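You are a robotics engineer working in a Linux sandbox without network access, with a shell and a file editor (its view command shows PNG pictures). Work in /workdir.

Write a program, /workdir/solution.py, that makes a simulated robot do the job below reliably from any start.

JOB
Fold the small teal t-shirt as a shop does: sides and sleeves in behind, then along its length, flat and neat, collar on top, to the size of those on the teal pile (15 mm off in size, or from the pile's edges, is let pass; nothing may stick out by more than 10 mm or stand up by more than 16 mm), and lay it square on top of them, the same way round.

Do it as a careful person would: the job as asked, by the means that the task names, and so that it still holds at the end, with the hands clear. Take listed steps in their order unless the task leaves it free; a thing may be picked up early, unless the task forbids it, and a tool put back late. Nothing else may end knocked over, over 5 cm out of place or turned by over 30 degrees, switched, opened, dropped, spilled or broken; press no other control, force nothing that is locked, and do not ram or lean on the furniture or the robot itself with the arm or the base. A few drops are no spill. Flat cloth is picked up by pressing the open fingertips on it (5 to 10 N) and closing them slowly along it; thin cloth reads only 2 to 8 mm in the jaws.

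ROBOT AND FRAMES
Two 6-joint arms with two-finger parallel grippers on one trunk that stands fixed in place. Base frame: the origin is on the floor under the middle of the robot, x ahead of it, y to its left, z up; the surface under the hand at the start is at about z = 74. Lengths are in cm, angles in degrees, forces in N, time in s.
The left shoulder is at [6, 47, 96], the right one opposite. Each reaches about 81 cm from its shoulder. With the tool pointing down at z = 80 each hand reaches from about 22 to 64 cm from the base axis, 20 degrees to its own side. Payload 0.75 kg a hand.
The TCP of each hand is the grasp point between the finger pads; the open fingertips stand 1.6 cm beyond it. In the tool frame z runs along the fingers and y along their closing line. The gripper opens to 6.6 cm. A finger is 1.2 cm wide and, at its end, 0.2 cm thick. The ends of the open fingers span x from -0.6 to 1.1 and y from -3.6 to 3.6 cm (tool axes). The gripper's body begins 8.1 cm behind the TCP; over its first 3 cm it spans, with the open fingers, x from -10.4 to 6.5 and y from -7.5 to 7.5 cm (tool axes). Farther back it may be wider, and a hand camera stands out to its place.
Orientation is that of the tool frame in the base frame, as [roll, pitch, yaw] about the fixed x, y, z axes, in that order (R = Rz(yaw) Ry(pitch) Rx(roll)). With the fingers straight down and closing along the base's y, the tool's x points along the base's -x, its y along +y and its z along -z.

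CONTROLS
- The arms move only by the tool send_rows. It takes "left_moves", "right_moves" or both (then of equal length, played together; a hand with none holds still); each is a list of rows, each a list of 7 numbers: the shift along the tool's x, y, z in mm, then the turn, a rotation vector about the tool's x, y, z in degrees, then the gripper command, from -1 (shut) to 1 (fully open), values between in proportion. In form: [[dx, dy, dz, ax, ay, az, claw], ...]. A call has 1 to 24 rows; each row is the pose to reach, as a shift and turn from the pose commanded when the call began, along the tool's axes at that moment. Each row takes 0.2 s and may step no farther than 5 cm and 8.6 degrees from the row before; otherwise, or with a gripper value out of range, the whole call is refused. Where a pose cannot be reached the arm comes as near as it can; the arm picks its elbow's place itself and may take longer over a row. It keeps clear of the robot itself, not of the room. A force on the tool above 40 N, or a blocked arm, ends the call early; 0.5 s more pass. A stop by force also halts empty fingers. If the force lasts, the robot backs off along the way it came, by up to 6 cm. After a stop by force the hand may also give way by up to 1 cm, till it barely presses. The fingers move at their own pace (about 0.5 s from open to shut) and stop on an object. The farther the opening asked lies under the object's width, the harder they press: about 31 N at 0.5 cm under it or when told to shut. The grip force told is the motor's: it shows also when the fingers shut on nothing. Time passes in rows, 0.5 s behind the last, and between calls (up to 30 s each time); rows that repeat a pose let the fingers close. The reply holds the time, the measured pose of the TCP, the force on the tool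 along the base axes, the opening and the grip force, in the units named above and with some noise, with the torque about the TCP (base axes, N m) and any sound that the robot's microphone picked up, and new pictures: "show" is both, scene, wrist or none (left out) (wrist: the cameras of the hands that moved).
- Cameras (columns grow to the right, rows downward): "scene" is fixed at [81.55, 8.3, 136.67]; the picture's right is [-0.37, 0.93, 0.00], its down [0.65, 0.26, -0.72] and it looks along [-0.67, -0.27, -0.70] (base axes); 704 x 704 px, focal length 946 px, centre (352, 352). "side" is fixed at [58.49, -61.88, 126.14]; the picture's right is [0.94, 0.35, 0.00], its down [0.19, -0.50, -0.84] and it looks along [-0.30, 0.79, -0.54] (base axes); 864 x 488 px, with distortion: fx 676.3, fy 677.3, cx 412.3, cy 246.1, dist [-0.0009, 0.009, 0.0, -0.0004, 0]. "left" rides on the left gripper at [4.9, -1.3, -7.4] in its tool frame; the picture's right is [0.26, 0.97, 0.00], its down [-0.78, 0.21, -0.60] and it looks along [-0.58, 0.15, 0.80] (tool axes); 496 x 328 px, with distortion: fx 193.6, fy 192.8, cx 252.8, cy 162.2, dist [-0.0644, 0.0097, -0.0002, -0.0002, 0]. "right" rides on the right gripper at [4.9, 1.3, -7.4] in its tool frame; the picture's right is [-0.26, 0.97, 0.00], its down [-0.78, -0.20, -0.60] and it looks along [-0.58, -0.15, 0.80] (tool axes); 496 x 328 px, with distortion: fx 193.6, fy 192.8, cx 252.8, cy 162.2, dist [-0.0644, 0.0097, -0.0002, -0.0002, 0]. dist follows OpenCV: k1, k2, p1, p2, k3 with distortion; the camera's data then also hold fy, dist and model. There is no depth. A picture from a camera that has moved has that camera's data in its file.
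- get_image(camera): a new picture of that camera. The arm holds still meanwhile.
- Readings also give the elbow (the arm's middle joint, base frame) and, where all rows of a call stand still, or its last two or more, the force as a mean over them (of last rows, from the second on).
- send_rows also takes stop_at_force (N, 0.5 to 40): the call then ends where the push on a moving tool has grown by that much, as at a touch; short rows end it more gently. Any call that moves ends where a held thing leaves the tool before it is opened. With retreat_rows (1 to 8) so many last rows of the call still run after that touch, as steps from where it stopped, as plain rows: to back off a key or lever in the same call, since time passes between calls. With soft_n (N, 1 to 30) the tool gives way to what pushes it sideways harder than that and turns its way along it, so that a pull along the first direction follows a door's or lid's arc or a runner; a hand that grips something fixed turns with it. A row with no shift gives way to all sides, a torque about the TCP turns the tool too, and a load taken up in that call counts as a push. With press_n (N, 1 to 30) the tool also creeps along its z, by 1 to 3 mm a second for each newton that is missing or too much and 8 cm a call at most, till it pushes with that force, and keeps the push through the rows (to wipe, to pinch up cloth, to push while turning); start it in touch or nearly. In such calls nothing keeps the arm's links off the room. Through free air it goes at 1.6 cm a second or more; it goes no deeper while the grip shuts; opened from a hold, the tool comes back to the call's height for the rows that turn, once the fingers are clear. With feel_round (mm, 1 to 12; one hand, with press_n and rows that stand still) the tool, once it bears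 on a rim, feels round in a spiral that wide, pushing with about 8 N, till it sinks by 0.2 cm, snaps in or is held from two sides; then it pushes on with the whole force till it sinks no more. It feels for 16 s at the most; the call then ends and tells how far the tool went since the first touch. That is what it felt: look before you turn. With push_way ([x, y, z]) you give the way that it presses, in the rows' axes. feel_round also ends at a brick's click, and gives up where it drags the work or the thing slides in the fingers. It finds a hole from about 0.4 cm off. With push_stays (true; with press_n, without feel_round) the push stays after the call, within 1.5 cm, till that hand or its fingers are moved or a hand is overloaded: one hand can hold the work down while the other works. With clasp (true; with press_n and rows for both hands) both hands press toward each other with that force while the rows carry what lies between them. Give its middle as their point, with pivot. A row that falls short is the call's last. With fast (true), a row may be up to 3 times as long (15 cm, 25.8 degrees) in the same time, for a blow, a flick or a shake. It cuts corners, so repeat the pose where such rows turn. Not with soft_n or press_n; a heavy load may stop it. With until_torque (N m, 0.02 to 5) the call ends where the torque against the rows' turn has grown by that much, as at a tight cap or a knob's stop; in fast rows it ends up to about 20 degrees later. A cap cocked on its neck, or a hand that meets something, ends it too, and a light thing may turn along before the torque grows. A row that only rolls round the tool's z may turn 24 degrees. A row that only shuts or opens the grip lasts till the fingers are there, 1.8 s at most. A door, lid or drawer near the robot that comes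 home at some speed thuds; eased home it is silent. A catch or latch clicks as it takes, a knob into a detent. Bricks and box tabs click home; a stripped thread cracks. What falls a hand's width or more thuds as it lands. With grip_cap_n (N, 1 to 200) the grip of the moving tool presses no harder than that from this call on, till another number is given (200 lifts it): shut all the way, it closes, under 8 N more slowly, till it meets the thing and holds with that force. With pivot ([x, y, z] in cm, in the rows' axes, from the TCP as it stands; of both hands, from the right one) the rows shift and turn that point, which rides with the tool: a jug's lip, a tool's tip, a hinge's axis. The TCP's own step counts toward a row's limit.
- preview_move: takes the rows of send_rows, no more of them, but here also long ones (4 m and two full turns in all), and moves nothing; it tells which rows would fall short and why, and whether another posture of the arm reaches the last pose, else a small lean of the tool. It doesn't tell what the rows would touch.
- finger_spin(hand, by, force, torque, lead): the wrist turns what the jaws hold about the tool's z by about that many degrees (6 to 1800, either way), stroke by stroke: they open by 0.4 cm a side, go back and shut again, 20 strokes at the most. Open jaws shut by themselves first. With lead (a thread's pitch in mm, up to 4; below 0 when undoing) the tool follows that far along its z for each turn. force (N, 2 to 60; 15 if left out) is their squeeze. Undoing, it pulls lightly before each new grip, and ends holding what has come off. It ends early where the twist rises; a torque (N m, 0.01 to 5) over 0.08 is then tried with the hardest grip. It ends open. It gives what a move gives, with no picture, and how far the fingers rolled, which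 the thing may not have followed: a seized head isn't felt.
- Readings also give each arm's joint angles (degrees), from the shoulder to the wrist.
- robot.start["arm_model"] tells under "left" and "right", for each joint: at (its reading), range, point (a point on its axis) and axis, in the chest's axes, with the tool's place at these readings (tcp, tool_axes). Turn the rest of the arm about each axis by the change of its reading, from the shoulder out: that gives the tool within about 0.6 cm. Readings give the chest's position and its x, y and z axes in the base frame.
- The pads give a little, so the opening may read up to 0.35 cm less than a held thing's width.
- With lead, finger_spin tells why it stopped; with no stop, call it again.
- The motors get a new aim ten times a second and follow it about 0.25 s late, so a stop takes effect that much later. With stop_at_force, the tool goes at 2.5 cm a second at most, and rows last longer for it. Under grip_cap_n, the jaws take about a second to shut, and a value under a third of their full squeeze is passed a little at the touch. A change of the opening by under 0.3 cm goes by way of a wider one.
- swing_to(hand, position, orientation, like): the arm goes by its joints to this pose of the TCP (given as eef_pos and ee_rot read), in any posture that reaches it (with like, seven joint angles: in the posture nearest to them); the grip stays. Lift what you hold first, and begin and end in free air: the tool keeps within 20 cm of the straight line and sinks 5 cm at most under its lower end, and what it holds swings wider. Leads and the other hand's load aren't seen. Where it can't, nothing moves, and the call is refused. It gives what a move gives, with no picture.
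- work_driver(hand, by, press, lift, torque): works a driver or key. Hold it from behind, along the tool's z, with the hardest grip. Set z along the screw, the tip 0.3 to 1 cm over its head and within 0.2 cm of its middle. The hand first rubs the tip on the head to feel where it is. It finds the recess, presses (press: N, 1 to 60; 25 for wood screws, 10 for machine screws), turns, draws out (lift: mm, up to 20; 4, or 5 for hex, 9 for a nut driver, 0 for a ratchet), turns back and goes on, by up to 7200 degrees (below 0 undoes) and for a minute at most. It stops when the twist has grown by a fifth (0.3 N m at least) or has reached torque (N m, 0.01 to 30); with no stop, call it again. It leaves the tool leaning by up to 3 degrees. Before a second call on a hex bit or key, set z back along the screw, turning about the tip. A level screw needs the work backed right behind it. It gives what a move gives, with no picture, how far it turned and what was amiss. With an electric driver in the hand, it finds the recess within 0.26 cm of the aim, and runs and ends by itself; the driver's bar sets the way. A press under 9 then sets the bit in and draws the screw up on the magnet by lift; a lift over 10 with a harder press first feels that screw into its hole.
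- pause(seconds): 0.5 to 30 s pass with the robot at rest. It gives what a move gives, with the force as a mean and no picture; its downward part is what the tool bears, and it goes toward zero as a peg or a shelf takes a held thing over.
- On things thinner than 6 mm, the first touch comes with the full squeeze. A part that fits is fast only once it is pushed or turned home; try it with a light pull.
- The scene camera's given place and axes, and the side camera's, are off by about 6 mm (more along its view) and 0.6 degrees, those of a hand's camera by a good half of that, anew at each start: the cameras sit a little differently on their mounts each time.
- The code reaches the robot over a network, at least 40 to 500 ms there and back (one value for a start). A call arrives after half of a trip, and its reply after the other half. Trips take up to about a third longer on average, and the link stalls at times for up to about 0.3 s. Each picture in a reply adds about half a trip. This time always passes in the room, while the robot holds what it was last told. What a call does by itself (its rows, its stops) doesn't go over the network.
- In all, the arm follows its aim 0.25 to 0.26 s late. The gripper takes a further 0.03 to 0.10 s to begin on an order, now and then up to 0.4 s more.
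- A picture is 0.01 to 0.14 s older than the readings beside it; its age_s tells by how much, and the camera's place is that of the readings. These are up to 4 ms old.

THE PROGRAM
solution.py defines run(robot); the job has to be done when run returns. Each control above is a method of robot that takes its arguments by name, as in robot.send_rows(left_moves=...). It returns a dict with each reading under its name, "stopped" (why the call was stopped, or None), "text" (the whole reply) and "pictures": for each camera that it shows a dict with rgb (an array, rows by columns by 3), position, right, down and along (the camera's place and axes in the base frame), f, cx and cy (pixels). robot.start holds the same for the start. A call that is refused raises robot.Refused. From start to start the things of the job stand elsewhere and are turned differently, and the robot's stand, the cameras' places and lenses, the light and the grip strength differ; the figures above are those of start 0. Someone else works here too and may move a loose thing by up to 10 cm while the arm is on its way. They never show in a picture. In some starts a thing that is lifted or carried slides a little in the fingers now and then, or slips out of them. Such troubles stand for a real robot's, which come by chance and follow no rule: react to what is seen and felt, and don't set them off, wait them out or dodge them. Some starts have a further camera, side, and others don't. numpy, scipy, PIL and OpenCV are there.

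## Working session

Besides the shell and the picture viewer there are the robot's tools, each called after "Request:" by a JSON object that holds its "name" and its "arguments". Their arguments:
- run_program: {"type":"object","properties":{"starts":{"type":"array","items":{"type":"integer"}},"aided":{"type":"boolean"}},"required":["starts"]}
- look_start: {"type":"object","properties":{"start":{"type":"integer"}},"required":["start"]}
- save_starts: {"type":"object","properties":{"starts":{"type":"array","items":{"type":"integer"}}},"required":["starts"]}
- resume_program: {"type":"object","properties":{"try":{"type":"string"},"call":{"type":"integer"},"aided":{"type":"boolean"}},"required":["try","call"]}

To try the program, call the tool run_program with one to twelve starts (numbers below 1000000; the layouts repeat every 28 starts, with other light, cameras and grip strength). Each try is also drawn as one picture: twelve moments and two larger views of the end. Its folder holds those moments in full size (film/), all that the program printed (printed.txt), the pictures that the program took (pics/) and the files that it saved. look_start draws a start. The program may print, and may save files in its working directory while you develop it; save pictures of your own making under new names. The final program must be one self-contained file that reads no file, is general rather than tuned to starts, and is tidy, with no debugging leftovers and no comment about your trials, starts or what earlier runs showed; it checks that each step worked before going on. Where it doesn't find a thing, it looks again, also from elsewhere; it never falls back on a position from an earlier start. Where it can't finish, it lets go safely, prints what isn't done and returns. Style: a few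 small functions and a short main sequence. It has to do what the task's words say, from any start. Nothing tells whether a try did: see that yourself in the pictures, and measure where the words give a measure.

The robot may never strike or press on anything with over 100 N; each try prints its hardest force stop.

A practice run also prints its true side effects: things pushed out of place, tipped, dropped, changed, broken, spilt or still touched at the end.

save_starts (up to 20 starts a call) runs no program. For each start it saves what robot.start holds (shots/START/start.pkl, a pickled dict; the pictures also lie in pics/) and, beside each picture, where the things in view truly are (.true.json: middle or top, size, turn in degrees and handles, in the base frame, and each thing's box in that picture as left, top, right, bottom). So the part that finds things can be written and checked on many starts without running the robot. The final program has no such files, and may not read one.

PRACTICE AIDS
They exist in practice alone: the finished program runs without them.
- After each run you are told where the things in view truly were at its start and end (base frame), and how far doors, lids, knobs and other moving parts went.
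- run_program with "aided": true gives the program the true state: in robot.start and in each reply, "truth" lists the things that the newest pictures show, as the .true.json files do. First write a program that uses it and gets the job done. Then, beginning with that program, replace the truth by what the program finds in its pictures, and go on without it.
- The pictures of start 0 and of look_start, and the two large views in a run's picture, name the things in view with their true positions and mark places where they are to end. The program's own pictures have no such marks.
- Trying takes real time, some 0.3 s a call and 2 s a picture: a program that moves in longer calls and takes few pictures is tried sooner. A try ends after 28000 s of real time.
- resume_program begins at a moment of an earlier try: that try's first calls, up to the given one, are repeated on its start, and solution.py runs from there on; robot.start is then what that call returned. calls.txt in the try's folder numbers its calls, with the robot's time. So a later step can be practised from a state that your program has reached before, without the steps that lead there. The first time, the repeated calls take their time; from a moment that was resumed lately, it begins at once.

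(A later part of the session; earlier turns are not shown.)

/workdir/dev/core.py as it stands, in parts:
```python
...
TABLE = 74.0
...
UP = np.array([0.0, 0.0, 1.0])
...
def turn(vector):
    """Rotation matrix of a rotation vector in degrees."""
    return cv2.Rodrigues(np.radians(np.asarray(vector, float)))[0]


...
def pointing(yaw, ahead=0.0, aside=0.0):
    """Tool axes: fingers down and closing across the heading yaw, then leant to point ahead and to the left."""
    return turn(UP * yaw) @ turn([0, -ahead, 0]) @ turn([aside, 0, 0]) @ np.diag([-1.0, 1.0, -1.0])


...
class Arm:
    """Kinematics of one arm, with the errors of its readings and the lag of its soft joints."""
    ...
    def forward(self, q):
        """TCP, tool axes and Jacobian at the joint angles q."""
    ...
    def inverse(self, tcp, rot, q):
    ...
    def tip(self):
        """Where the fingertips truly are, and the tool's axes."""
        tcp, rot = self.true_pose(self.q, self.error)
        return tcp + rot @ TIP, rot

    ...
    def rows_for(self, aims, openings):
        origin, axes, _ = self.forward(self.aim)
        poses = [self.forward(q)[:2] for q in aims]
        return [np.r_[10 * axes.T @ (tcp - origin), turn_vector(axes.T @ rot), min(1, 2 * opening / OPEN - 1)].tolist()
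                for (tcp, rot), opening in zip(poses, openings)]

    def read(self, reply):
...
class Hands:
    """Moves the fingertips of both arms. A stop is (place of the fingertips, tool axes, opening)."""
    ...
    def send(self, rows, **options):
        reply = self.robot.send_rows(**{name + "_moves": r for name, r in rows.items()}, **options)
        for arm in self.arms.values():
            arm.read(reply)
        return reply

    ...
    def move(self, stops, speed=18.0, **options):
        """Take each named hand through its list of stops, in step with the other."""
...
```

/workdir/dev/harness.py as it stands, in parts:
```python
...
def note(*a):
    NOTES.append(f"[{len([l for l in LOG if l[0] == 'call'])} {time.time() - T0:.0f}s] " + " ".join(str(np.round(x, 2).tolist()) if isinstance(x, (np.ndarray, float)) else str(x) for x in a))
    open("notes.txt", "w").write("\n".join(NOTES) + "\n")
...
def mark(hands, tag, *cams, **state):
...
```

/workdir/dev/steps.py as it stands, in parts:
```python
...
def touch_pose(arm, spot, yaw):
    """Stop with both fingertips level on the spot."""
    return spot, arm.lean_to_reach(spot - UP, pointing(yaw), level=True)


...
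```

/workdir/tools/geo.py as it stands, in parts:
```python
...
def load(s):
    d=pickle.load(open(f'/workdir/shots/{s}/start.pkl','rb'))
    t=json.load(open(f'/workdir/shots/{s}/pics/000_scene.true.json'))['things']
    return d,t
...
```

```bash
cd /workdir && for s in 8 19 9; do echo == $s; cat runs/006_start$s/notes.txt | cut -c1-260 | tail -n +4; done; python tools/show.py tmp/a.png 4 400 006 8,19,9 pressed:left pinched:left top:fix@40,-8,77,24 ov:"ov fold1"
```

```text
== 8
[39 83s] slide pressed t 65.0 l [45.82, 9.95, 74.26] err [0.28, -0.03, -0.64] gap 4.0 Fz 10.1 r [48.64, -13.63, 74.28] err [0.19, 0.22, -0.62] gap 4.0 Fz 7.7
[41 109s] slid t 66.8 l [50.63, 12.12, 74.26] err [-0.37, -0.48, -0.0] gap 4.0 Fz 7.2 r [51.16, -11.55, 74.27] err [0.16, -0.15, -0.02] gap 4.0 Fz 6.4
[41 109s]       truth [[27.7, -15.5, 74.2], [26.2, 14.6, 74.2], [55.6, 23.8, 74.1], [57.9, -21.8, 74.2]] [65.0, 1.5, 74.2] 75.0
[42 121s] ov slid t 68.0 l [51.12, 13.3, 79.19] err [0.12, 0.7, -0.91] gap 4.0 Fz -6.3 r [50.93, -11.5, 79.2] err [-0.07, -0.1, -0.9] gap 4.0 Fz -5.8
[48 130s] frame [26.66, -0.5, 1.85] 1.0
[48 130s] fitted t 72.7 l [49.75, 16.05, 100.19] err [-0.25, 0.05, 0.19] gap 6.59 Fz -2.3 r [49.87, -16.26, 100.44] err [-0.13, -0.26, 0.44] gap 6.59 Fz -2.9
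[50 142s] above t 78.6 l [27.74, -14.8, 74.71] err [-0.15, 0.09, -0.19] gap 2.53 Fz 4.4 r [54.08, -21.58, 75.02] err [0.14, -0.01, 0.12] gap 2.53 Fz 3.3
[53 175s] pressed t 80.5 l [27.96, -15.31, 74.62] err [0.08, -0.43, -0.28] gap 2.53 Fz 8.1 r [54.16, -21.53, 74.18] err [0.23, 0.03, -0.72] gap 2.5 Fz 9.9
[53 175s]       truth [[28.1, -15.9, 74.2], [25.8, 14.2, 74.2], [55.9, 24.1, 74.3], [58.1, -21.8, 74.2]] [65.0, 1.5, 74.2] 74.9
[56 239s] pinched t 84.5 l [28.36, -15.76, 74.63] err [0.48, -0.88, -0.27] gap 0.0 Fz 9.6 r [54.23, -21.52, 74.17] err [0.3, 0.04, -0.73] gap 0.26 Fz 7.3
[56 239s]       truth [[28.2, -16.2, 74.9], [25.0, 12.5, 74.2], [54.9, 23.0, 74.3], [57.2, -22.6, 74.4]] [64.4, 0.6, 74.2] 75.3
[59 294s] top t 88.5 l [27.77, -9.52, 74.96] err [-0.13, 0.98, -2.89] gap 0.0 Fz -6.2 r [53.43, -9.84, 82.11] err [-0.24, -0.18, -1.74] gap 0.26 Fz -1.4
[59 294s]       truth [[27.0, -11.2, 74.5], [25.0, 12.5, 74.2], [54.9, 23.0, 74.3], [55.3, -11.3, 82.4]] [64.3, 0.5, 74.2] 83.4
[63 342s] laid t 92.1 l [27.84, -6.48, 74.98] err [0.05, 0.42, -0.02] gap 0.0 Fz 2.2 r [53.5, 1.09, 74.97] err [0.19, -0.32, -0.03] gap 0.26 Fz 3.3
[63 342s]       truth [[26.8, -10.1, 75.6], [25.0, 12.5, 74.2], [54.9, 23.0, 74.3], [55.4, 2.2, 75.7]] [64.3, 0.5, 74.2] 77.3
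[64 374s] released t 95.2 l [27.23, -3.98, 80.59] err [0.06, -0.01, -0.41] gap 2.5 Fz -5.4 r [51.19, 3.99, 80.43] err [-0.33, 0.17, -0.57] gap 2.46 Fz -4.3
[65 377s] frame [26.13, -1.35, 1.85]
[65 377s] ov fold1 t 97.4 l [27.1, 10.06, 89.47] err [-0.07, 0.03, 0.47] gap 6.59 Fz -1.2 r [51.29, -10.27, 88.43] err [-0.23, -0.08, -0.57] gap 6.59 Fz -1.4
[73 388s] done t 101.6 l [50.16, 16.13, 100.17] err [0.16, 0.13, 0.17] gap 6.59 Fz -3.1 r [49.82, -15.99, 100.65] err [-0.18, 0.01, 0.65] gap 6.59 Fz -3.4
[73 388s]       truth [[26.8, -10.3, 75.7], [24.9, 12.7, 74.2], [54.9, 23.0, 74.2], [53.4, 5.4, 75.6]] [63.7, 1.3, 74.2] 76.4
[73 388s] end
== 19
[39 92s] slide pressed t 77.3 l [43.78, 5.11, 74.31] err [0.11, -0.18, -0.59] gap 6.6 Fz 8.6 r [44.63, -18.54, 74.17] err [-0.01, 0.14, -0.73] gap 6.6 Fz 3.6
[41 161s] slid t 80.5 l [50.49, 11.93, 74.23] err [-0.51, -0.67, -0.08] gap 6.6 Fz 7.4 r [50.88, -11.72, 74.0] err [-0.12, -0.32, -0.17] gap 6.6 Fz 7.8
[41 161s]       truth [[26.2, -15.7, 74.2], [25.7, 14.4, 74.2], [56.0, 22.7, 74.1], [56.5, -23.1, 74.2]] [64.1, 0.0, 74.2] 74.8
[42 181s] ov slid t 82.7 l [51.26, 13.27, 79.51] err [0.26, 0.67, -0.59] gap 6.6 Fz -3.2 r [50.73, -11.42, 79.29] err [-0.27, -0.02, -0.81] gap 6.6 Fz -5.3
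[48 191s] frame [26.47, -0.29, 0.94] 1.0
[48 191s] fitted t 88.4 l [49.95, 16.01, 100.2] err [-0.05, 0.01, 0.2] gap 6.6 Fz -1.8 r [49.94, -16.15, 100.5] err [-0.06, -0.15, 0.5] gap 6.6 Fz -2.1
[50 199s] above t 95.0 l [27.79, -14.25, 74.78] err [0.02, 0.1, -0.12] gap 3.0 Fz 5.5 r [56.82, -22.47, 74.96] err [0.24, 0.07, 0.06] gap 3.0 Fz 3.2
[53 240s] pressed t 97.2 l [28.05, -14.89, 74.74] err [0.28, -0.54, -0.16] gap 3.02 Fz 11.5 r [56.99, -22.41, 74.0] err [0.42, 0.13, -0.9] gap 3.0 Fz 13.4
[53 240s]       truth [[26.6, -16.1, 74.2], [25.4, 14.0, 74.2], [55.8, 22.9, 74.3], [56.7, -22.9, 74.1]] [64.1, 0.1, 74.2] 74.8
[56 349s] pinched t 105.5 l [28.46, -15.14, 74.78] err [0.7, -0.79, -0.12] gap 0.1 Fz 11.9 r [56.91, -21.99, 74.0] err [0.34, 0.55, -0.9] gap 0.4 Fz 10.3
[56 349s]       truth [[27.4, -16.1, 74.1], [24.5, 12.3, 74.2], [54.6, 22.1, 74.2], [56.6, -22.2, 74.1]] [63.7, -0.5, 74.2] 75.1
[59 418s] top t 110.4 l [27.95, -9.68, 74.71] err [-0.42, 0.86, -2.72] gap 0.03 Fz -4.7 r [55.34, -10.77, 81.28] err [-0.47, -0.69, -2.9] gap 0.2 Fz -1.6
[59 418s]       truth [[26.5, -10.7, 74.3], [24.6, 12.4, 74.2], [55.0, 21.6, 74.2], [55.1, -11.1, 81.5]] [63.4, -1.3, 74.2] 81.9
[63 474s] laid t 114.9 l [28.39, -7.4, 74.99] err [0.07, 0.09, -0.01] gap 0.0 Fz 4.2 r [55.82, 1.26, 75.19] err [0.21, -0.15, 0.19] gap 0.2 Fz 3.2
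[63 474s]       truth [[26.9, -8.8, 74.6], [24.6, 12.4, 74.2], [55.0, 21.7, 74.2], [55.5, 0.8, 75.4]] [63.4, -1.2, 74.2] 77.2
[64 493s] released t 119.1 l [28.3, -7.18, 80.29] err [-0.02, 0.3, -0.71] gap 2.5 Fz -4.8 r [55.5, 1.47, 80.82] err [-0.12, 0.06, -0.18] gap 2.5 Fz -4.7
[65 497s] frame [26.29, -1.37, 0.94]
[65 497s] ov fold1 t 121.4 l [28.34, 6.49, 89.02] err [0.02, -0.03, 0.02] gap 6.6 Fz -1.3 r [55.73, -12.77, 89.0] err [0.11, -0.17, -0.0] gap 6.58 Fz -3.5
[73 508s] done t 127.1 l [50.09, 16.06, 100.15] err [0.09, 0.06, 0.15] gap 6.6 Fz -3.7 r [49.8, -16.08, 100.04] err [-0.2, -0.08, 0.04] gap 6.58 Fz -2.4
[73 508s]       truth [[26.8, -9.2, 75.6], [24.7, 12.5, 74.2], [55.1, 21.3, 74.2], [54.4, 2.3, 76.1]] [63.2, -1.5, 74.2] 77.4
[73 508s] end
== 9
[39 81s] slide pressed t 63.6 l [43.44, 0.3, 74.37] err [0.18, 0.04, -0.53] gap 0.0 Fz 7.2 r [43.98, -23.8, 74.14] err [-0.15, -0.07, -0.76] gap 0.0 Fz 3.6
[41 122s] slid t 67.4 l [50.8, 10.98, 74.3] err [-0.2, -1.62, -0.07] gap 0.0 Fz 8.3 r [50.78, -12.04, 73.95] err [-0.22, -0.64, -0.19] gap 0.0 Fz 8.2
[41 122s]       truth [[27.4, -17.0, 74.2], [26.5, 13.1, 74.2], [56.9, 21.4, 74.1], [55.2, -23.7, 74.2]] [64.9, -1.5, 74.2] 75.1
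[42 136s] ov slid t 68.5 l [51.21, 14.11, 78.04] err [0.21, 1.51, -2.06] gap 0.0 Fz -4.3 r [50.55, -11.35, 79.33] err [-0.45, 0.05, -0.77] gap 0.0 Fz -4.9
[48 146s] frame [26.84, -0.71, 1.28] 0.92
[48 146s] fitted t 72.8 l [49.72, 16.21, 100.09] err [-0.28, 0.21, 0.09] gap 6.58 Fz -1.9 r [49.82, -16.08, 100.06] err [-0.18, -0.08, 0.06] gap 6.59 Fz -3.0
[50 154s] above t 78.0 l [28.08, -14.54, 74.64] err [-0.14, 0.23, -0.26] gap 2.98 Fz 5.4 r [57.05, -22.76, 74.71] err [-0.03, 0.03, -0.19] gap 3.01 Fz 2.6
[53 191s] pressed t 79.8 l [28.35, -15.17, 74.54] err [0.13, -0.4, -0.36] gap 2.98 Fz 8.3 r [57.3, -22.61, 73.87] err [0.23, 0.18, -1.03] gap 2.99 Fz 9.8
[53 191s]       truth [[28.1, -16.8, 74.2], [26.0, 13.4, 74.2], [56.4, 22.8, 74.3], [56.8, -22.9, 74.1]] [64.8, 0.0, 74.2] 75.0
[56 298s] pinched t 87.5 l [28.74, -15.49, 74.6] err [0.52, -0.73, -0.3] gap 0.0 Fz 10.4 r [57.28, -22.45, 73.9] err [0.2, 0.34, -1.0] gap 0.19 Fz 8.9
[56 298s]       truth [[27.3, -17.9, 74.2], [25.2, 11.5, 74.2], [55.2, 21.6, 74.2], [56.9, -22.5, 74.1]] [64.4, -1.0, 74.2] 75.1
[59 373s] top t 91.4 l [28.52, -10.21, 74.53] err [-0.28, 0.74, -2.89] gap 0.0 Fz -5.7 r [55.84, -10.64, 82.02] err [-0.39, -0.31, -2.15] gap 0.19 Fz -3.5
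[59 373s]       truth [[26.4, -13.0, 74.3], [25.2, 11.5, 74.2], [55.4, 21.5, 74.2], [55.4, -10.7, 82.2]] [64.3, -1.2, 74.2] 82.9
[63 436s] laid t 94.7 l [28.9, -7.65, 75.35] err [0.17, 0.25, 0.35] gap 0.0 Fz 3.3 r [56.16, 1.19, 75.1] err [0.18, 0.04, 0.1] gap 0.18 Fz 4.2
[63 436s]       truth [[26.3, -12.3, 75.6], [25.2, 11.5, 74.2], [55.4, 21.5, 74.2], [55.8, 1.2, 75.2]] [64.3, -1.2, 74.2] 76.1
[64 453s] released t 97.4 l [28.06, -4.97, 80.58] err [-0.08, -0.02, -0.42] gap 2.5 Fz -5.1 r [54.14, 3.57, 80.75] err [-0.06, -0.0, -0.25] gap 2.46 Fz -4.3
[65 455s] frame [26.66, -1.79, 1.28]
[65 455s] ov fold1 t 99.5 l [28.23, 9.12, 89.48] err [0.09, 0.07, 0.48] gap 6.59 Fz -1.2 r [54.38, -10.51, 89.11] err [0.17, -0.08, 0.11] gap 6.59 Fz -0.4
[73 465s] done t 103.5 l [50.13, 16.14, 100.8] err [0.13, 0.14, 0.8] gap 6.59 Fz -4.6 r [49.74, -16.16, 100.0] err [-0.26, -0.16, -0.0] gap 6.59 Fz -2.8
[73 465s]       truth [[26.4, -12.5, 75.6], [25.3, 11.6, 74.2], [55.4, 21.3, 74.2], [53.8, 2.7, 75.2]] [64.3, -1.2, 74.2] 76.0
[73 465s] end
```

View /workdir/tmp/a.png

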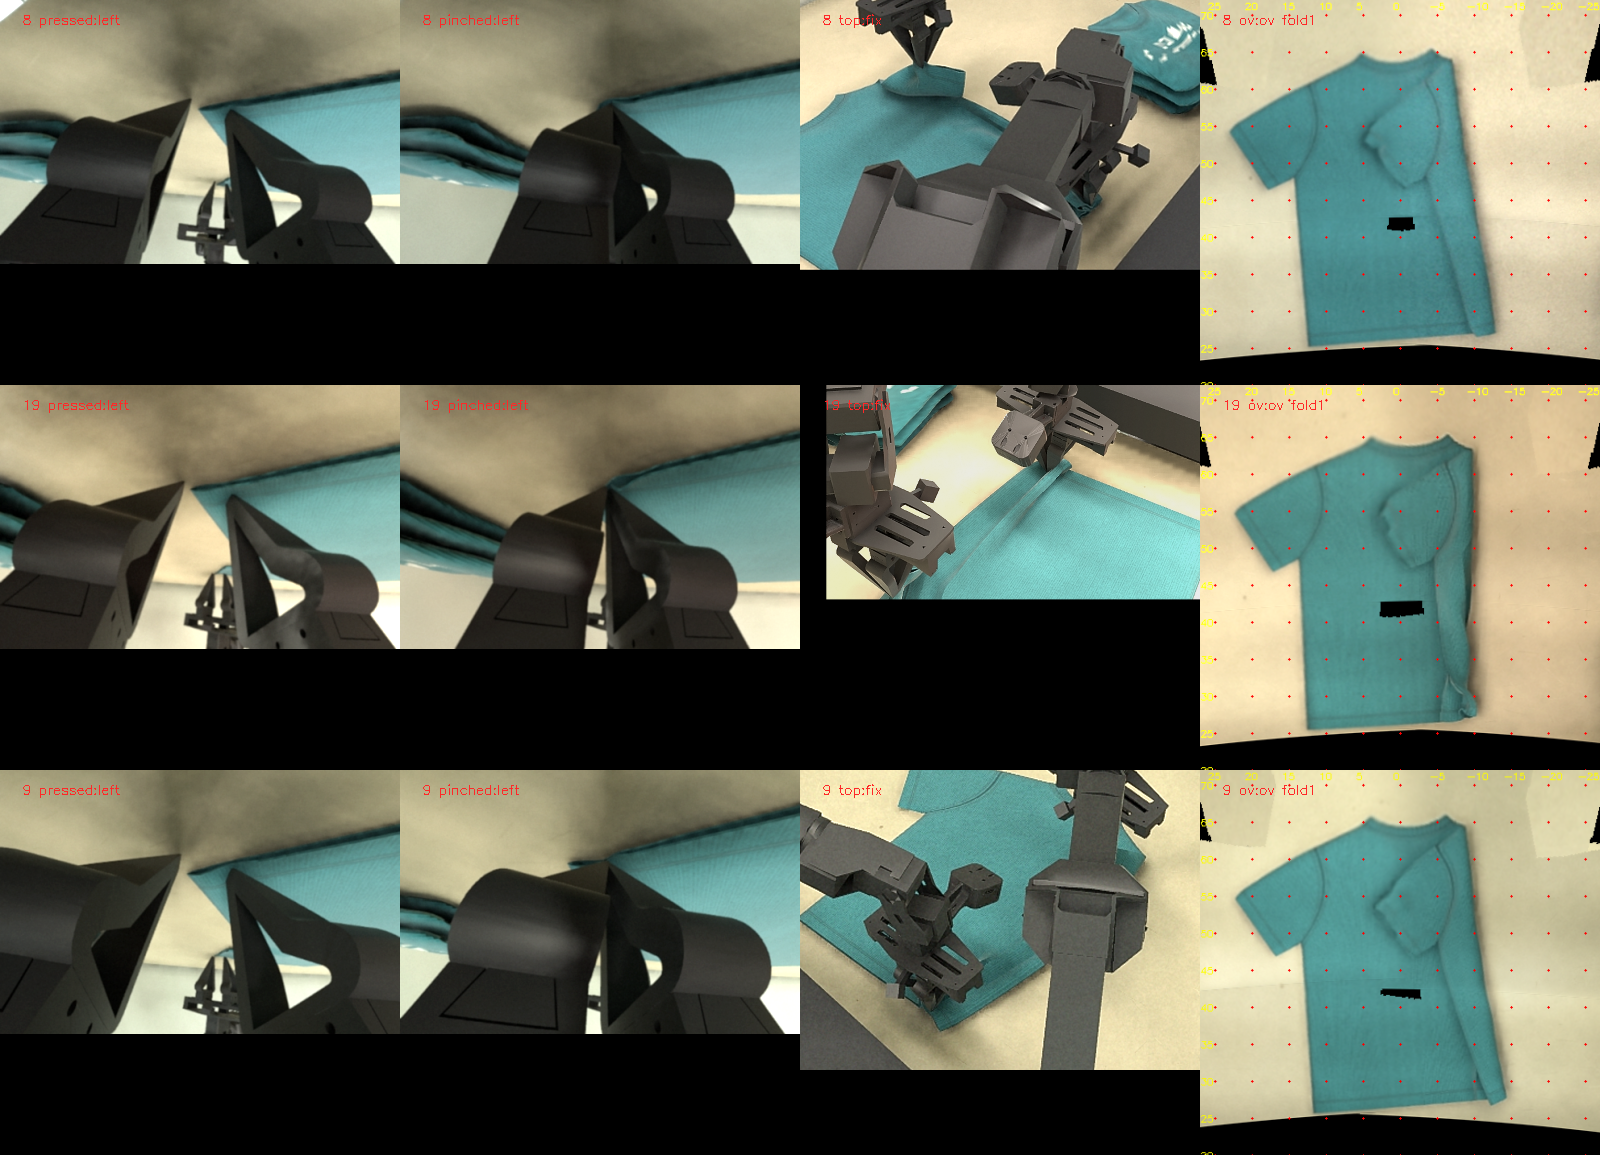

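```bash
cd /workdir && grep -h -E "pinched t|top t|laid t" runs/006_start*/notes.txt | cut -c1-200; python - <<'E'
import pickle,sys
sys.path[:0]=['dev','tools']
log=pickle.load(open('runs/006_start8/log.pkl','rb'))
calls=[l for l in log if l[0]=='call']
for i in (38,39,41,49,50,53,56):
    l=calls[i]; print(i,l[1],{k:(v if 'moves' not in k else (len(v),[round(x,1) for x in v[-1]])) for k,v in l[2].items()}); print('   ',[x for x in l[3]['text'].split('\n') if not any(k in x for k in('joint','elbow','chest','torque'))])
E
cat dev/e1.py dev/e2.py | head -120
```

```text
[56 308s] pinched t 97.7 l [29.08, -14.99, 74.31] err [0.67, -0.39, -0.59] gap 0.59 Fz 1.4 r [55.04, -20.63, 74.11] err [0.61, 0.34, -0.79] gap 0.56 Fz 2.2
[59 377s] top t 102.5 l [28.29, -10.25, 75.91] err [-0.13, 0.46, -1.52] gap 0.0 Fz -4.8 r [53.91, -9.43, 82.73] err [-0.15, 0.1, -0.71] gap 0.22 Fz -1.6
[63 443s] laid t 106.8 l [28.56, -7.68, 75.33] err [0.28, -0.03, 0.33] gap 0.0 Fz 3.2 r [53.81, 1.09, 75.15] err [0.24, 0.06, 0.15] gap 0.22 Fz 3.4
[56 281s] pinched t 95.6 l [27.95, -13.65, 74.31] err [0.17, -0.43, -0.59] gap 0.0 Fz 9.3 r [54.19, -20.2, 74.19] err [0.6, 0.36, -0.71] gap 0.1 Fz 8.9
[59 344s] top t 99.9 l [27.46, -8.85, 74.68] err [-0.49, 0.74, -2.56] gap 0.0 Fz -5.9 r [53.1, -9.99, 80.81] err [-0.6, -0.32, -2.3] gap 0.1 Fz -3.4
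[63 404s] laid t 104.1 l [28.04, -6.5, 74.89] err [0.08, 0.27, -0.11] gap 0.0 Fz 2.3 r [54.12, 0.72, 75.34] err [0.39, 0.23, 0.34] gap 0.1 Fz 1.9
[56 254s] pinched t 89.3 l [27.72, -13.48, 74.24] err [0.64, -0.42, -0.66] gap 0.17 Fz 9.3 r [56.45, -21.87, 74.35] err [0.38, 0.25, -0.55] gap 0.17 Fz 8.0
[59 320s] top t 93.3 l [27.5, -7.92, 75.24] err [-0.18, 0.82, -2.61] gap 0.0 Fz -5.2 r [55.38, -9.4, 82.8] err [-0.37, -0.37, -1.92] gap 0.14 Fz -2.4
[63 358s] laid t 95.5 l [27.82, -7.73, 77.87] err [0.0, 0.0, 0.0] gap 0.0 Fz 0.9 r [55.93, -6.24, 83.92] err [0.0, 0.0, 0.0] gap 0.14 Fz -0.4
[56 349s] pinched t 105.5 l [28.46, -15.14, 74.78] err [0.7, -0.79, -0.12] gap 0.1 Fz 11.9 r [56.91, -21.99, 74.0] err [0.34, 0.55, -0.9] gap 0.4 Fz 10.3
[59 418s] top t 110.4 l [27.95, -9.68, 74.71] err [-0.42, 0.86, -2.72] gap 0.03 Fz -4.7 r [55.34, -10.77, 81.28] err [-0.47, -0.69, -2.9] gap 0.2 Fz -1.6
[63 474s] laid t 114.9 l [28.39, -7.4, 74.99] err [0.07, 0.09, -0.01] gap 0.0 Fz 4.2 r [55.82, 1.26, 75.19] err [0.21, -0.15, 0.19] gap 0.2 Fz 3.2
[56 382s] pinched t 95.7 l [29.01, -14.62, 74.4] err [0.26, -0.53, -0.5] gap 0.0 Fz 8.5 r [57.38, -21.81, 74.13] err [0.3, -0.03, -0.77] gap 0.12 Fz 8.1
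[59 435s] top t 98.5 l [28.98, -13.17, 74.35] err [0.0, 0.0, 0.0] gap 0.0 Fz 1.8 r [56.06, -20.23, 76.26] err [0.0, 0.0, 0.0] gap 0.0 Fz 0.5
[63 493s] laid t 103.6 l [28.96, -7.87, 74.4] err [-0.09, -0.15, -0.6] gap 0.0 Fz 7.4 r [55.67, 0.84, 74.24] err [-0.29, -0.64, -0.76] gap 0.0 Fz 9.1
[56 268s] pinched t 95.4 l [28.98, -15.23, 74.55] err [0.51, -0.58, -0.35] gap 0.1 Fz 5.7 r [54.6, -21.31, 74.31] err [0.21, 0.17, -0.59] gap 0.2 Fz 7.2
[59 386s] top t 100.3 l [28.26, -10.09, 75.01] err [-0.3, 0.67, -2.41] gap 0.1 Fz -6.1 r [53.86, -10.18, 82.15] err [-0.34, -0.15, -1.29] gap 0.2 Fz -1.1
[63 509s] laid t 104.5 l [28.51, -7.63, 75.21] err [0.04, 0.08, 0.21] gap 0.1 Fz 2.5 r [53.91, 0.48, 75.2] err [0.01, -0.06, 0.2] gap 0.2 Fz 4.2
[56 239s] pinched t 84.5 l [28.36, -15.76, 74.63] err [0.48, -0.88, -0.27] gap 0.0 Fz 9.6 r [54.23, -21.52, 74.17] err [0.3, 0.04, -0.73] gap 0.26 Fz 7.3
[59 294s] top t 88.5 l [27.77, -9.52, 74.96] err [-0.13, 0.98, -2.89] gap 0.0 Fz -6.2 r [53.43, -9.84, 82.11] err [-0.24, -0.18, -1.74] gap 0.26 Fz -1.4
[63 342s] laid t 92.1 l [27.84, -6.48, 74.98] err [0.05, 0.42, -0.02] gap 0.0 Fz 2.2 r [53.5, 1.09, 74.97] err [0.19, -0.32, -0.03] gap 0.26 Fz 3.3
[56 298s] pinched t 87.5 l [28.74, -15.49, 74.6] err [0.52, -0.73, -0.3] gap 0.0 Fz 10.4 r [57.28, -22.45, 73.9] err [0.2, 0.34, -1.0] gap 0.19 Fz 8.9
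[59 373s] top t 91.4 l [28.52, -10.21, 74.53] err [-0.28, 0.74, -2.89] gap 0.0 Fz -5.7 r [55.84, -10.64, 82.02] err [-0.39, -0.31, -2.15] gap 0.19 Fz -3.5
[63 436s] laid t 94.7 l [28.9, -7.65, 75.35] err [0.17, 0.25, 0.35] gap 0.0 Fz 3.3 r [56.16, 1.19, 75.1] err [0.18, 0.04, 0.1] gap 0.18 Fz 4.2
38 send_rows {'left_moves': (6, [0.0, 0.0, 0.0, 0.0, 0.0, 0.0, 0.2]), 'right_moves': (6, [0.0, 0.0, 0.0, 0.0, 0.0, 0.0, 0.2]), 'press_n': 3}
    ['clock: 65.0', 'left_eef_pos: [46.05, 10.79, 75.8]', 'left_ee_rot: [-179.4, -1.8, 147.2]', 'left_wrist_force: [-6.1, 5.4, 10.1]', 'left_mean force: [-1.92, 1.89, 5.62]', 'left_finger_gap: 4.0', 'left_finger_force: 0.0', 'right_eef_pos: [48.88, -12.44, 75.98]', 'right_ee_rot: [179.2, 2.7, -131.0]', 'right_wrist_force: [-9.6, -8.5, 7.7]', 'right_mean force: [-9.11, -7.69, 5.26]', 'right_finger_gap: 4.0', 'right_finger_force: 0.1']
39 send_rows {'left_moves': (6, [-29.6, 51.7, 3.6, -0.2, 0.6, 7.6, 0.2]), 'right_moves': (6, [-31.9, -3.4, 8.5, 0.0, 0.5, 6.9, 0.2]), 'press_n': 3}
    ['clock: 66.8', 'left_eef_pos: [50.81, 12.9, 75.84]', 'left_ee_rot: [-178.8, -2.1, 139.2]', 'left_wrist_force: [-13.0, 7.1, 7.2]', 'left_finger_gap: 4.0', 'left_finger_force: 0.0', 'right_eef_pos: [51.39, -10.32, 75.98]', 'right_ee_rot: [179.0, 2.2, -137.9]', 'right_wrist_force: [-12.8, -10.7, 6.4]', 'right_finger_gap: 4.0', 'right_finger_force: 0.1']
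41 send_rows {'left_moves': (2, [-0.5, 4.8, -73.2, -0.3, -1.5, -0.4, 0.2]), 'right_moves': (2, [-6.9, 3.7, -73.6, -0.2, -1.7, -0.3, 0.2])}
    ['clock: 68.0', 'left_eef_pos: [51.28, 14.09, 80.76]', 'left_ee_rot: [-179.3, -3.3, 140.0]', 'left_wrist_force: [1.6, -2.0, -6.3]', 'left_finger_gap: 4.0', 'left_finger_force: 0.1', 'right_eef_pos: [51.13, -10.28, 80.9]', 'right_ee_rot: [178.9, 1.7, -137.6]', 'right_wrist_force: [1.8, 1.0, -5.8]', 'right_finger_gap: 4.0', 'right_finger_force: 0.1']
49 send_rows {'left_moves': (12, [-41.3, -266.0, 209.0, -0.5, 0.3, 0.6, -0.2]), 'right_moves': (12, [-2.7, -9.4, 115.5, 0.7, -0.1, 0.1, -0.2])}
    ['clock: 78.6', 'left_eef_pos: [28.23, -13.53, 75.92]', 'left_ee_rot: [178.0, 23.2, 146.5]', 'left_wrist_force: [-2.8, 11.9, 4.4]', 'left_finger_gap: 2.53', 'left_finger_force: 0.3', 'right_eef_pos: [54.55, -20.77, 76.7]', 'right_ee_rot: [177.2, 0.5, 150.9]', 'right_wrist_force: [0.1, 0.0, 3.3]', 'right_finger_gap: 2.53', 'right_finger_force: 0.0']
50 send_rows {'left_moves': (6, [0.0, 0.0, 0.0, 0.0, 0.0, 0.0, -0.2]), 'right_moves': (6, [0.0, 0.0, 0.0, 0.0, 0.0, 0.0, -0.2]), 'press_n': 5}
    ['clock: 80.5', 'left_eef_pos: [28.49, -14.01, 75.82]', 'left_ee_rot: [178.4, 24.0, 146.5]', 'left_wrist_force: [-4.5, 17.1, 8.1]', 'left_mean force: [-4.5, 14.93, 7.13]', 'left_finger_gap: 2.53', 'left_finger_force: 0.2', 'right_eef_pos: [54.62, -20.73, 75.88]', 'right_ee_rot: [177.0, 0.7, 150.9]', 'right_wrist_force: [-7.6, -3.7, 9.9]', 'right_mean force: [-3.95, -1.97, 6.65]', 'right_finger_gap: 2.5', 'right_finger_force: 0.0']
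53 send_rows {'left_moves': (5, [0.0, 0.0, 0.0, 0.0, 0.0, 0.0, -1.0]), 'right_moves': (5, [0.0, 0.0, 0.0, 0.0, 0.0, 0.0, -1.0]), 'press_n': 5}
    ['clock: 84.5', 'left_eef_pos: [28.87, -14.41, 75.81]', 'left_ee_rot: [178.8, 24.8, 146.7]', 'left_wrist_force: [-0.5, 0.2, 9.6]', 'left_mean force: [-2.77, 8.95, 8.57]', 'left_finger_gap: 0.0', 'left_finger_force: 17.4', 'right_eef_pos: [54.7, -20.67, 75.91]', 'right_ee_rot: [177.1, 0.7, 151.2]', 'right_wrist_force: [-8.8, -4.8, 7.3]', 'right_mean force: [-7.48, -3.46, 8.08]', 'right_finger_gap: 0.26', 'right_finger_force: 23.1']
56 send_rows {'left_moves': (15, [12.5, 45.1, -42.0, -2.4, 21.7, -35.0, -1.0]), 'right_moves': (15, [65.9, 107.0, -98.6, -5.6, -3.1, -33.6, -1.0])}
    ['clock: 88.5', 'left_eef_pos: [28.5, -8.46, 76.44]', 'left_ee_rot: [-177.7, 0.3, -178.6]', 'left_wrist_force: [7.4, -16.7, -6.2]', 'left_finger_gap: 0.0', 'left_finger_force: 17.9', 'right_eef_pos: [53.59, -8.9, 83.9]', 'right_ee_rot: [174.8, 5.0, -175.8]', 'right_wrist_force: [12.4, 10.7, -1.4]', 'right_finger_gap: 0.26', 'right_finger_force: 22.8']
def run(robot):
    b = Bot(robot)
    try:
        print(robot.start['truth'])
        print(robot.preview_move(right_moves=[[0,0,0,0,0,0,1],[-600,0,0,0,0,0,1]]))
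        r = b.swing('right', [35,-18,110], ori(0,-15,0)); print(r['text']); print(r.keys())
        b.swing('left', [35,18,110], ori(0,-15,0))
        b.pic('left','right','scene','side'); print({k:v for k,v in b.log[-1][1].items() if k!='pictures'})
        sh = robot.start['truth']; sh = sh['things'] if isinstance(sh, dict) else sh
        c = np.array(sh[0]['own_corners'][0])
        p = c + [2.5, 1.5, 0]
        b.go('right', [p[0], p[1], 79], ori(0), 0.2)
        b.pic('right')
        r = b.go('right', [p[0], p[1], 76.5])
        r = b.go('right', n=8, press_n=6, tag='press'); print(r['text'])
        print(robot.preview_move(right_moves=[[0,0,0,0,0,0,1],[-600,0,0,0,0,0,1]])['text'])
        b.pic('right')
        r = b.go('right', g=-1, n=8, press_n=6, tag='pinch'); print(r['text'])
        b.pic('right', 'side')
        b.go('right', b.cmd['right'][0] + [0, 3, 5], step=1)
        b.pic('right', 'side', 'left')
        b.go('right', b.cmd['right'][0] + [0, 6.5, -3], step=1)
        b.pic('right', 'side', 'left')
        b.go('right', g=0, n=3)
        b.go('right', b.cmd['right'][0] + [0, 0, 15])
        b.pic('right', 'side', 'left')
    finally:
        b.save()
def run(robot):
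    b = Bot(robot)
    rng = np.random.default_rng(1)
    try:
        cen = np.array(robot.start['truth'][0]['centre'])
        park = {'left': [33, 36, 103], 'right': [33, -36, 103]}
        for h in SH: b.swing(h, park[h], ori())
        for h, sg in (('right', -1), ('left', 1)):
            k = 0
            while k < 22:
                p = np.array([rng.uniform(26, 58), sg * rng.uniform(-14, 40), rng.uniform(84, 108)])
                az = np.degrees(np.arctan2(*(p - SH[h])[1::-1]))
                R = ori(rng.uniform(-100, 100) + az * 0.5, rng.choice([0, 0, 15, 30]), az + rng.uniform(-60, 60))
                if np.linalg.norm(p - 20 * R[:, 2] - SH[h]) > 59 or (p[1] < -20 and p[2] < 90) or (p[0] < 32 and p[2] < 88): continue
                c = p + R @ [4.9, -1.3 * sg, -7.4]; d = R @ [-0.35, 0.1 * sg, 0.93]
                hit = c + d * (74 - c[2]) / d[2]
                if np.linalg.norm(hit[:2] - cen[:2]) > 22: continue
                path = b.line(h, p, R, step=4); path += path[-1:]
                b.rows({h: path}); b.pic(h); k += 1
            b.go(h, park[h], ori())
            for g in (0.4, 0, -0.3, -1):
                b.go(h, b.cmd[h][0] + [0, 0, 0.5], g=g, n=3); b.pic(h)
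    finally:
        b.save()
```

```bash
cd /workdir && cat > tools/stiff.py <<'E'
import pickle,sys,glob,numpy as np
sys.path[:0]=['/workdir/dev','/workdir/tools']
import core as C
from geo import load
np.set_printoptions(precision=3,suppress=True,linewidth=170)
for s in (0,3,8,9,13,14,19,22):
    log=pickle.load(open(f'/workdir/runs/006_start{s}/log.pkl','rb')); st,_=load(s)
    calls=[l for l in log if l[0]=='call' and l[1]=='send_rows']
    for n in ('left','right'):
        a=C.Arm(n,st); a.read(st); p,R,_=a.forward(a.q); aim=a.q.copy(); L=[];T=[]
        for l in calls:
            if 'press_n' in l[2] or l[3]['stopped'] or 'short' in l[3]['text']: break
            rows=l[2].get(n+'_moves')
            if rows:
                for x in np.array(rows): aim=a.inverse(p+R@x[:3]/10,R@C.turn(x[3:6]),aim)
                p,R=p+R@x[:3]/10,R@C.turn(x[3:6])
            a.read(l[3]); J=a.forward(a.q)[2]
            tau=np.degrees(J[:3]).T@np.array(l[3][n+'_wrist_force'])/100+J[3:].T@np.array(l[3][n+'_ft_torque'])
            if rows: L.append(a.q-aim);T.append(tau)
        L=np.array(L);T=np.array(T)
        if s==8: print(np.c_[L,T])
        out=[]
        for j in range(6):
            k,b=np.polyfit(T[:,j],L[:,j],1); out+= [k,b,np.std(L[:,j]-k*T[:,j]-b)]
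        print(s,n[0],np.array(out))
E
python tools/stiff.py; grep -n -i "short\|preview" runs/00[1-4]_start*/printed.txt | cut -c1-400 | head
```

```text
0 l [ 0.125 -0.018  0.107 -0.492  0.382  0.619  0.116 -0.142  0.437 -0.957  0.165  0.199 -0.019  0.07   0.427  0.973 -0.094  0.289]
0 r [ 0.119  0.077  0.093  0.112  0.056  0.698  0.062  0.036  0.631 -0.501 -0.282  0.277  0.041 -0.002  0.448  0.889  0.115  0.305]
3 l [-0.153 -0.04   0.077 -0.379  0.268  0.368  0.069 -0.11   0.317  0.408  0.029  0.246  0.024  0.158  0.282  1.402 -0.018  0.197]
3 r [ 0.091  0.043  0.12  -0.535  0.903  0.556  0.07  -0.429  0.558  0.154  0.002  0.205  0.019  0.344  0.419 -1.6    0.008  0.326]
[[ 0.027  0.826 -0.472  0.413 -0.272  0.009 -0.033 -0.203 -2.775 -0.085 -2.035 -0.003]
 [ 0.32  -0.205 -0.033 -0.071 -0.044  0.183  0.758  1.049  3.359  0.021  2.676  0.02 ]
 [-0.103 -0.771  1.002 -0.067 -0.337 -0.194 -0.233 -0.205  0.875 -0.026  1.131 -0.029]
 [-0.204 -0.958  0.756  0.059  0.493  0.078 -0.365  1.581  3.911 -0.098  2.989 -0.002]
 [ 0.167 -0.413  0.228  0.364  0.248  0.039  0.045  1.56   4.058  0.01   3.059  0.017]
 [ 0.102  0.765 -0.596  0.086  0.365 -0.021 -0.129  0.183 -2.434 -0.05  -1.328 -0.073]
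 [-0.071 -0.538  0.756 -0.109 -0.638  0.049  0.072  0.718  3.105  0.177  1.741  0.04 ]
 [ 0.014 -0.536  0.834  0.003 -0.325  0.316  0.268  2.748  4.415  0.1    3.427 -0.01 ]
 [ 0.036  1.31   0.128  0.104 -0.082 -0.112  0.048  1.413 -0.402 -0.012 -1.561  0.021]
 [-0.256  0.26   0.342  0.385 -0.101 -0.728  0.214  0.222 -2.746  0.01  -1.971 -0.08 ]
 [-0.199 -0.474  0.051  0.176  0.064 -0.378  0.285 -1.923 -0.819  0.138  0.262  0.023]]
8 l [ 0.261 -0.037  0.148 -0.052 -0.033  0.706  0.112  0.165  0.396 -0.716  0.134  0.171  0.008 -0.064  0.319  3.392 -0.046  0.241]
[[ 0.108  1.098  0.093  0.054  0.054  0.072  0.127  1.739  1.055 -0.037 -0.44  -0.021]
 [ 0.266 -0.416  1.143 -0.538 -0.919 -0.171  0.565  1.85   3.89  -0.092  2.658 -0.006]
 [-0.147 -0.22   0.718 -0.347 -0.287 -0.12  -0.1   -0.459  0.189  0.021  0.562 -0.049]
 [ 0.378  0.117 -0.377 -0.597  0.81   0.778 -1.318  0.566  3.446 -0.4    2.982 -0.018]
 [ 0.214  0.479 -1.162 -0.005  0.689  0.278  0.436  0.431  1.722  0.166  1.524 -0.   ]
 [ 0.162  0.788 -0.185 -0.355  0.021  0.023  0.026  0.454 -2.525  0.02  -1.505 -0.072]
 [-0.131 -0.281  0.016 -0.35   0.241  0.008  0.32   0.308  2.951  0.137  1.873  0.029]
 [ 0.307 -0.187  0.363 -0.401 -0.128  0.555  0.085  2.246  4.364  0.062  3.668  0.001]
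 [ 0.136  1.71  -0.647 -0.37   0.158 -0.215  0.51  -1.563 -4.681  0.233 -4.559  0.   ]
 [-0.168  0.623 -0.098  0.058  0.119 -0.58   0.009  0.046 -3.217 -0.078 -2.03  -0.029]
 [-0.048  0.205 -0.716 -0.181  0.995  0.095  0.037  0.988  3.409  0.055  2.583  0.008]]
8 r [-0.093  0.104  0.179 -0.287  0.528  0.555  0.053 -0.128  0.61   0.428 -0.279  0.205  0.019  0.147  0.51   2.347  0.099  0.349]
9 l [-0.262 -0.108  0.153 -0.468  0.166  0.393  0.066  0.328  0.337  0.212  0.303  0.274  0.028 -0.178  0.404  0.594 -0.175  0.263]
9 r [ 0.355  0.089  0.15   0.281  0.122  0.545  0.079 -0.341  0.224 -0.693 -0.647  0.281  0.027  0.27   0.201  6.454  0.37   0.321]
13 l [ 0.176 -0.089  0.19  -0.124  0.028  0.581  0.062  0.103  0.538  0.003  0.445  0.239  0.015  0.014  0.353  4.213 -0.207  0.211]
13 r [ 0.284  0.012  0.14   0.028  0.29   0.598  0.049 -0.215  0.422  0.472 -0.287  0.238  0.025  0.21   0.337  1.575  0.117  0.208]
14 l [ 0.129  0.028  0.094  0.116 -0.025  0.552  0.05   0.104  0.273  0.36   0.122  0.194  0.     0.058  0.308 -1.481  0.053  0.268]
14 r [-0.051 -0.046  0.134 -0.338  0.608  0.547 -0.061 -0.228  0.48   0.86   0.138  0.241  0.054  0.289  0.379  4.309 -0.     0.239]
19 l [-0.044 -0.068  0.145 -0.083  0.167  0.651  0.031 -0.059  0.503  1.955  0.387  0.241  0.018  0.069  0.41   1.798 -0.06   0.323]
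19 r [ 0.032  0.063  0.081  0.446  0.118  0.577 -0.026 -0.502  0.454 -0.159 -0.121  0.234  0.062  0.422  0.367  0.847  0.049  0.185]
22 l [ 0.278 -0.177  0.126 -0.395 -0.086  0.6    0.109  0.484  0.489  1.061  0.568  0.361  0.005 -0.229  0.338  1.875 -0.243  0.254]
22 r [ 0.45   0.025  0.166  0.325  0.152  0.734  0.046 -0.342  0.695 -0.373 -0.535  0.221  0.01   0.245  0.365 -1.979  0.203  0.275]
2:{'stopped': None, 'text': 'right hand would fall short: row 2 (row 2: the arm is stretched; short by 41.9 cm and 0.0 degrees; no clear posture reaches the last pose from here)', 'right hand would fall short': 'row 2 (row 2: the arm is stretched; short by 41.9 cm and 0.0 degrees; no clear posture reaches the last pose from here)', 'truth': [{'name': 'small teal t-shirt', 'centre': [44.9, -2.0, 74
61:right hand would fall short: row 2 (row 2: joint 2 at its end (1 is at the shoulder); short by 30.0 cm and 0.0 degrees; no clear posture reaches the last pose from here)
```

```bash
cd /workdir && cat > tools/stiff.py <<'E'
import pickle,sys,glob,numpy as np
sys.path[:0]=['/workdir/dev','/workdir/tools']
import core as C
from geo import load
from scipy.optimize import least_squares
np.set_printoptions(precision=2,suppress=True,linewidth=170)
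for s in (0,8,9,13):
    log=pickle.load(open(f'/workdir/runs/006_start{s}/log.pkl','rb')); st,_=load(s)
    calls=[l for l in log if l[0]=='call' and l[1]=='send_rows']
    for n in ('left','right'):
        def data(d):
            a=C.Arm(n,st); a.read(st); p,R,_=a.forward(a.q); p=p+d; R=C.pointing(0); aim=a.q.copy(); L=[];T=[];D=[]
            for l in calls:
                if 'press_n' in l[2] or l[3]['stopped'] or 'short' in l[3]['text']: break
                rows=l[2].get(n+'_moves')
                if rows:
                    x=np.array(rows[-1]); p,R=p+R@x[:3]/10,R@C.turn(x[3:6])
                q0=a.q; a.read(l[3]); J=a.forward(a.q)[2]; aim=a.inverse(p,R,a.q)
                tau=np.degrees(J[:3]).T@np.array(l[3][n+'_wrist_force'])/100+J[3:].T@np.array(l[3][n+'_ft_torque'])
                if rows: L.append(a.q-aim);T.append(tau);D.append(np.sign(a.q-q0))
            return np.array(L),np.array(T),np.array(D)
        def res(d):
            L,T,D=data(d); return np.r_[np.concatenate([L[:,j]-np.polyval(np.polyfit(D[:,j],L[:,j],1),D[:,j]) for j in range(6)]),L[:,0].mean()*3,d*.05]
        d=least_squares(res,[0,0,.5],diff_step=0.05).x; L,T,D=data(d)
        if s==8: print(np.c_[L,T,D])
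        out=[]
        for j in range(6):
            k,b=np.polyfit(T[:,j],L[:,j],1); out+= [k,b,np.std(L[:,j]-k*T[:,j]-b)]
        print(s,n[0],d,np.array(out))
E
python tools/stiff.py
```

```text
0 l [ 0.13 -0.08  0.59] [ 0.07  0.1   0.09 -0.45  0.73  0.69  0.2   0.3   0.16 -0.04 -0.06  0.11 -0.09  0.14  0.31 -0.14 -0.23  0.27]
0 r [0.13 0.09 0.34] [ 0.08  0.06  0.08  0.01  0.33  0.75  0.16  0.45  0.54 -0.28 -0.07  0.16 -0.05  0.22  0.39  2.02 -0.05  0.27]
[[ 0.47  1.72 -0.44  0.03 -0.47  0.32 -0.03 -0.2  -2.77 -0.08 -2.03 -0.   -1.   -1.    1.    1.   -1.   -1.  ]
 [ 0.5   0.74 -0.01 -0.17 -0.19  0.15  0.76  1.05  3.36  0.02  2.68  0.02  1.    1.   -1.    1.    1.    1.  ]
 [-0.03  0.2   0.96  0.03 -0.45 -0.29 -0.23 -0.2   0.87 -0.03  1.13 -0.03  1.    1.    1.   -1.   -1.    1.  ]
 [-0.03  0.08  0.58 -0.07  0.44  0.09 -0.36  1.58  3.91 -0.1   2.99 -0.   -1.    1.    1.   -1.   -1.   -1.  ]
 [ 0.35  0.65 -0.05  0.16  0.25  0.09  0.04  1.56  4.06  0.01  3.06  0.02 -1.    1.   -1.    1.    1.   -1.  ]
 [ 0.39  1.77 -0.61 -0.33  0.12  0.27 -0.13  0.18 -2.43 -0.05 -1.33 -0.07 -1.   -1.    1.    1.   -1.   -1.  ]
 [ 0.01  0.46  0.69  0.01 -0.76 -0.1   0.07  0.72  3.1   0.18  1.74  0.04  1.    1.   -1.   -1.    1.    1.  ]
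 [ 0.15  0.5   0.65 -0.02 -0.36  0.28  0.27  2.75  4.42  0.1   3.43 -0.01 -1.    1.   -1.   -1.    1.   -1.  ]
 [ 0.23  2.29  0.06 -0.01 -0.18 -0.12  0.05  1.41 -0.4  -0.01 -1.56  0.02 -1.   -1.   -1.    1.    1.    1.  ]
 [ 0.18  1.16  0.37  0.01 -0.3  -0.42  0.21  0.22 -2.75  0.01 -1.97 -0.08 -1.   -1.    1.   -1.   -1.    1.  ]
 [-0.06  0.61 -0.26  0.02  0.09 -0.34  0.28 -1.92 -0.82  0.14  0.26  0.02  1.    1.   -1.    1.   -1.    1.  ]]
8 l [0.01 0.14 0.79] [ 0.26  0.17  0.18 -0.05  0.96  0.68  0.09  0.09  0.41  0.34 -0.04  0.12  0.03 -0.19  0.33  0.51 -0.    0.25]
[[ 0.31  1.44 -0.19  0.02  0.79  0.11  0.13  1.74  1.06 -0.04 -0.44 -0.02 -1.   -1.   -1.   -1.    1.   -1.  ]
 [ 0.35  0.15  0.6  -0.24 -0.21 -0.07  0.56  1.85  3.89 -0.09  2.66 -0.01  1.    1.   -1.    1.    1.    1.  ]
 [-0.03  0.05  0.61  0.06  0.22 -0.16 -0.1  -0.46  0.19  0.02  0.56 -0.05  1.    1.    1.   -1.   -1.    1.  ]
 [ 0.55  0.27 -0.1  -0.37  1.13  0.75 -1.32  0.57  3.45 -0.4   2.98 -0.02 -1.    1.    1.   -1.   -1.   -1.  ]
 [ 0.4   0.55 -0.65  0.13  0.88  0.29  0.44  0.43  1.72  0.17  1.52 -0.   -1.    1.   -1.    1.    1.   -1.  ]
 [ 0.34  0.89 -0.3  -0.4   0.82  0.17  0.03  0.45 -2.52  0.02 -1.5  -0.07 -1.   -1.    1.    1.   -1.   -1.  ]
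 [ 0.06 -0.21  0.13  0.1   0.73 -0.14  0.32  0.31  2.95  0.14  1.87  0.03  1.    1.   -1.   -1.    1.    1.  ]
 [ 0.45  0.01  0.54 -0.1   0.23  0.57  0.09  2.25  4.36  0.06  3.67  0.   -1.    1.   -1.   -1.    1.   -1.  ]
 [ 0.26  2.14 -0.9  -0.14  0.73 -0.2   0.51 -1.56 -4.68  0.23 -4.56  0.   -1.   -1.   -1.    1.    1.    1.  ]
 [ 0.03  0.95 -0.37  0.02  0.85 -0.54  0.01  0.05 -3.22 -0.08 -2.03 -0.03 -1.   -1.    1.    1.   -1.    1.  ]
 [ 0.17  0.16  0.04 -0.01  1.06  0.07  0.04  0.99  3.41  0.06  2.58  0.01  1.    1.   -1.    1.   -1.   -1.  ]]
8 r [ 0.22 -0.02  0.09] [-0.11  0.27  0.17 -0.29  0.76  0.61  0.11 -0.15  0.36  0.57 -0.09  0.15 -0.03  0.68  0.38  0.59  0.08  0.35]
9 l [0.17 0.01 0.97] [-0.09  0.11  0.1  -0.51  0.78  0.37  0.13  0.88  0.25  0.4  -0.03  0.12 -0.01 -0.36  0.38 -1.56 -0.22  0.19]
9 r [-0.09 -0.06  0.66] [ 0.29  0.03  0.13  0.16  0.81  0.54  0.12  0.07  0.14 -0.05 -0.17  0.18  0.01 -0.07  0.2   6.04  0.09  0.24]
13 l [0.09 0.13 1.09] [ 0.12  0.25  0.17 -0.12  0.92  0.54  0.07  0.51  0.57  0.03 -0.02  0.14  0.02 -0.33  0.37  1.85 -0.1   0.18]
13 r [ 0.02 -0.06  0.47] [ 0.18  0.06  0.13 -0.06  0.75  0.59  0.09  0.25  0.38  0.39  0.08  0.14 -0.01  0.11  0.36  1.78 -0.01  0.2 ]
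```

```bash
cd /workdir && cat > dev/e4.py <<'E'
def experiment(robot):
    hands = Hands(robot); a = hands["left"]; out = []
    K = np.array([80, 80, 80, 20, 20, 20.])
    for spot, yaw in (((38, 28), -30), ((55, 22), -30), ((66, 22), -22)):
        p, R = touch_pose(a, np.array([*spot, TABLE]), yaw)
        hands.move({"left": [(p + UP * 8, R, 3), (p + UP * 2, R, 3)]})
        hands.move({"left": [(p - UP * 0.3, R, 3)]}, speed=5)
        base = a.aim.copy(); J = a.forward(a.q)[2]; cur = base
        for F in (2, 4, 6, 8, 10, 12, 8, 4, 0):
            dq = np.degrees(np.degrees(J[:3]).T @ (-UP * F) / 100 / K)
            a.aim = cur; cur = base + dq
            r = hands.send({"left": a.rows_for([cur] * 4, [3] * 4)})
            note(spot, F, "lag", a.q - cur, "tip", a.tip()[0], "aim", a.forward(cur)[0] - a.forward(a.q)[0], r.get("left_mean force"), r["left_ft_torque"], r["stopped"])
        a.aim = cur
        hands.move({"left": [(p + UP * 8, R, 3)]}); mark(hands, "up")
E
cat dev/core.py dev/steps.py dev/harness.py dev/e4.py > solution.py; python tools/dry.py 0
```

```text
"tip", a.tip()[0], "aim", a.forward(cur)[0] - a.forward(a.q)[0], r.get("left_mean force"), r["left_ft_torque"], r["stopped"])
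                                                                                                                               ~^^^^^^^^^^^^^^^^^^
KeyError: 'left_ft_torque'

0 sim time 6 [3 0s] Traceback (most recent call last):
  File "/workdir/solution.py", line 468, in run
    try: experiment(Spy(robot))
         ~~~~~~~~~~^^^^^^^^^
```

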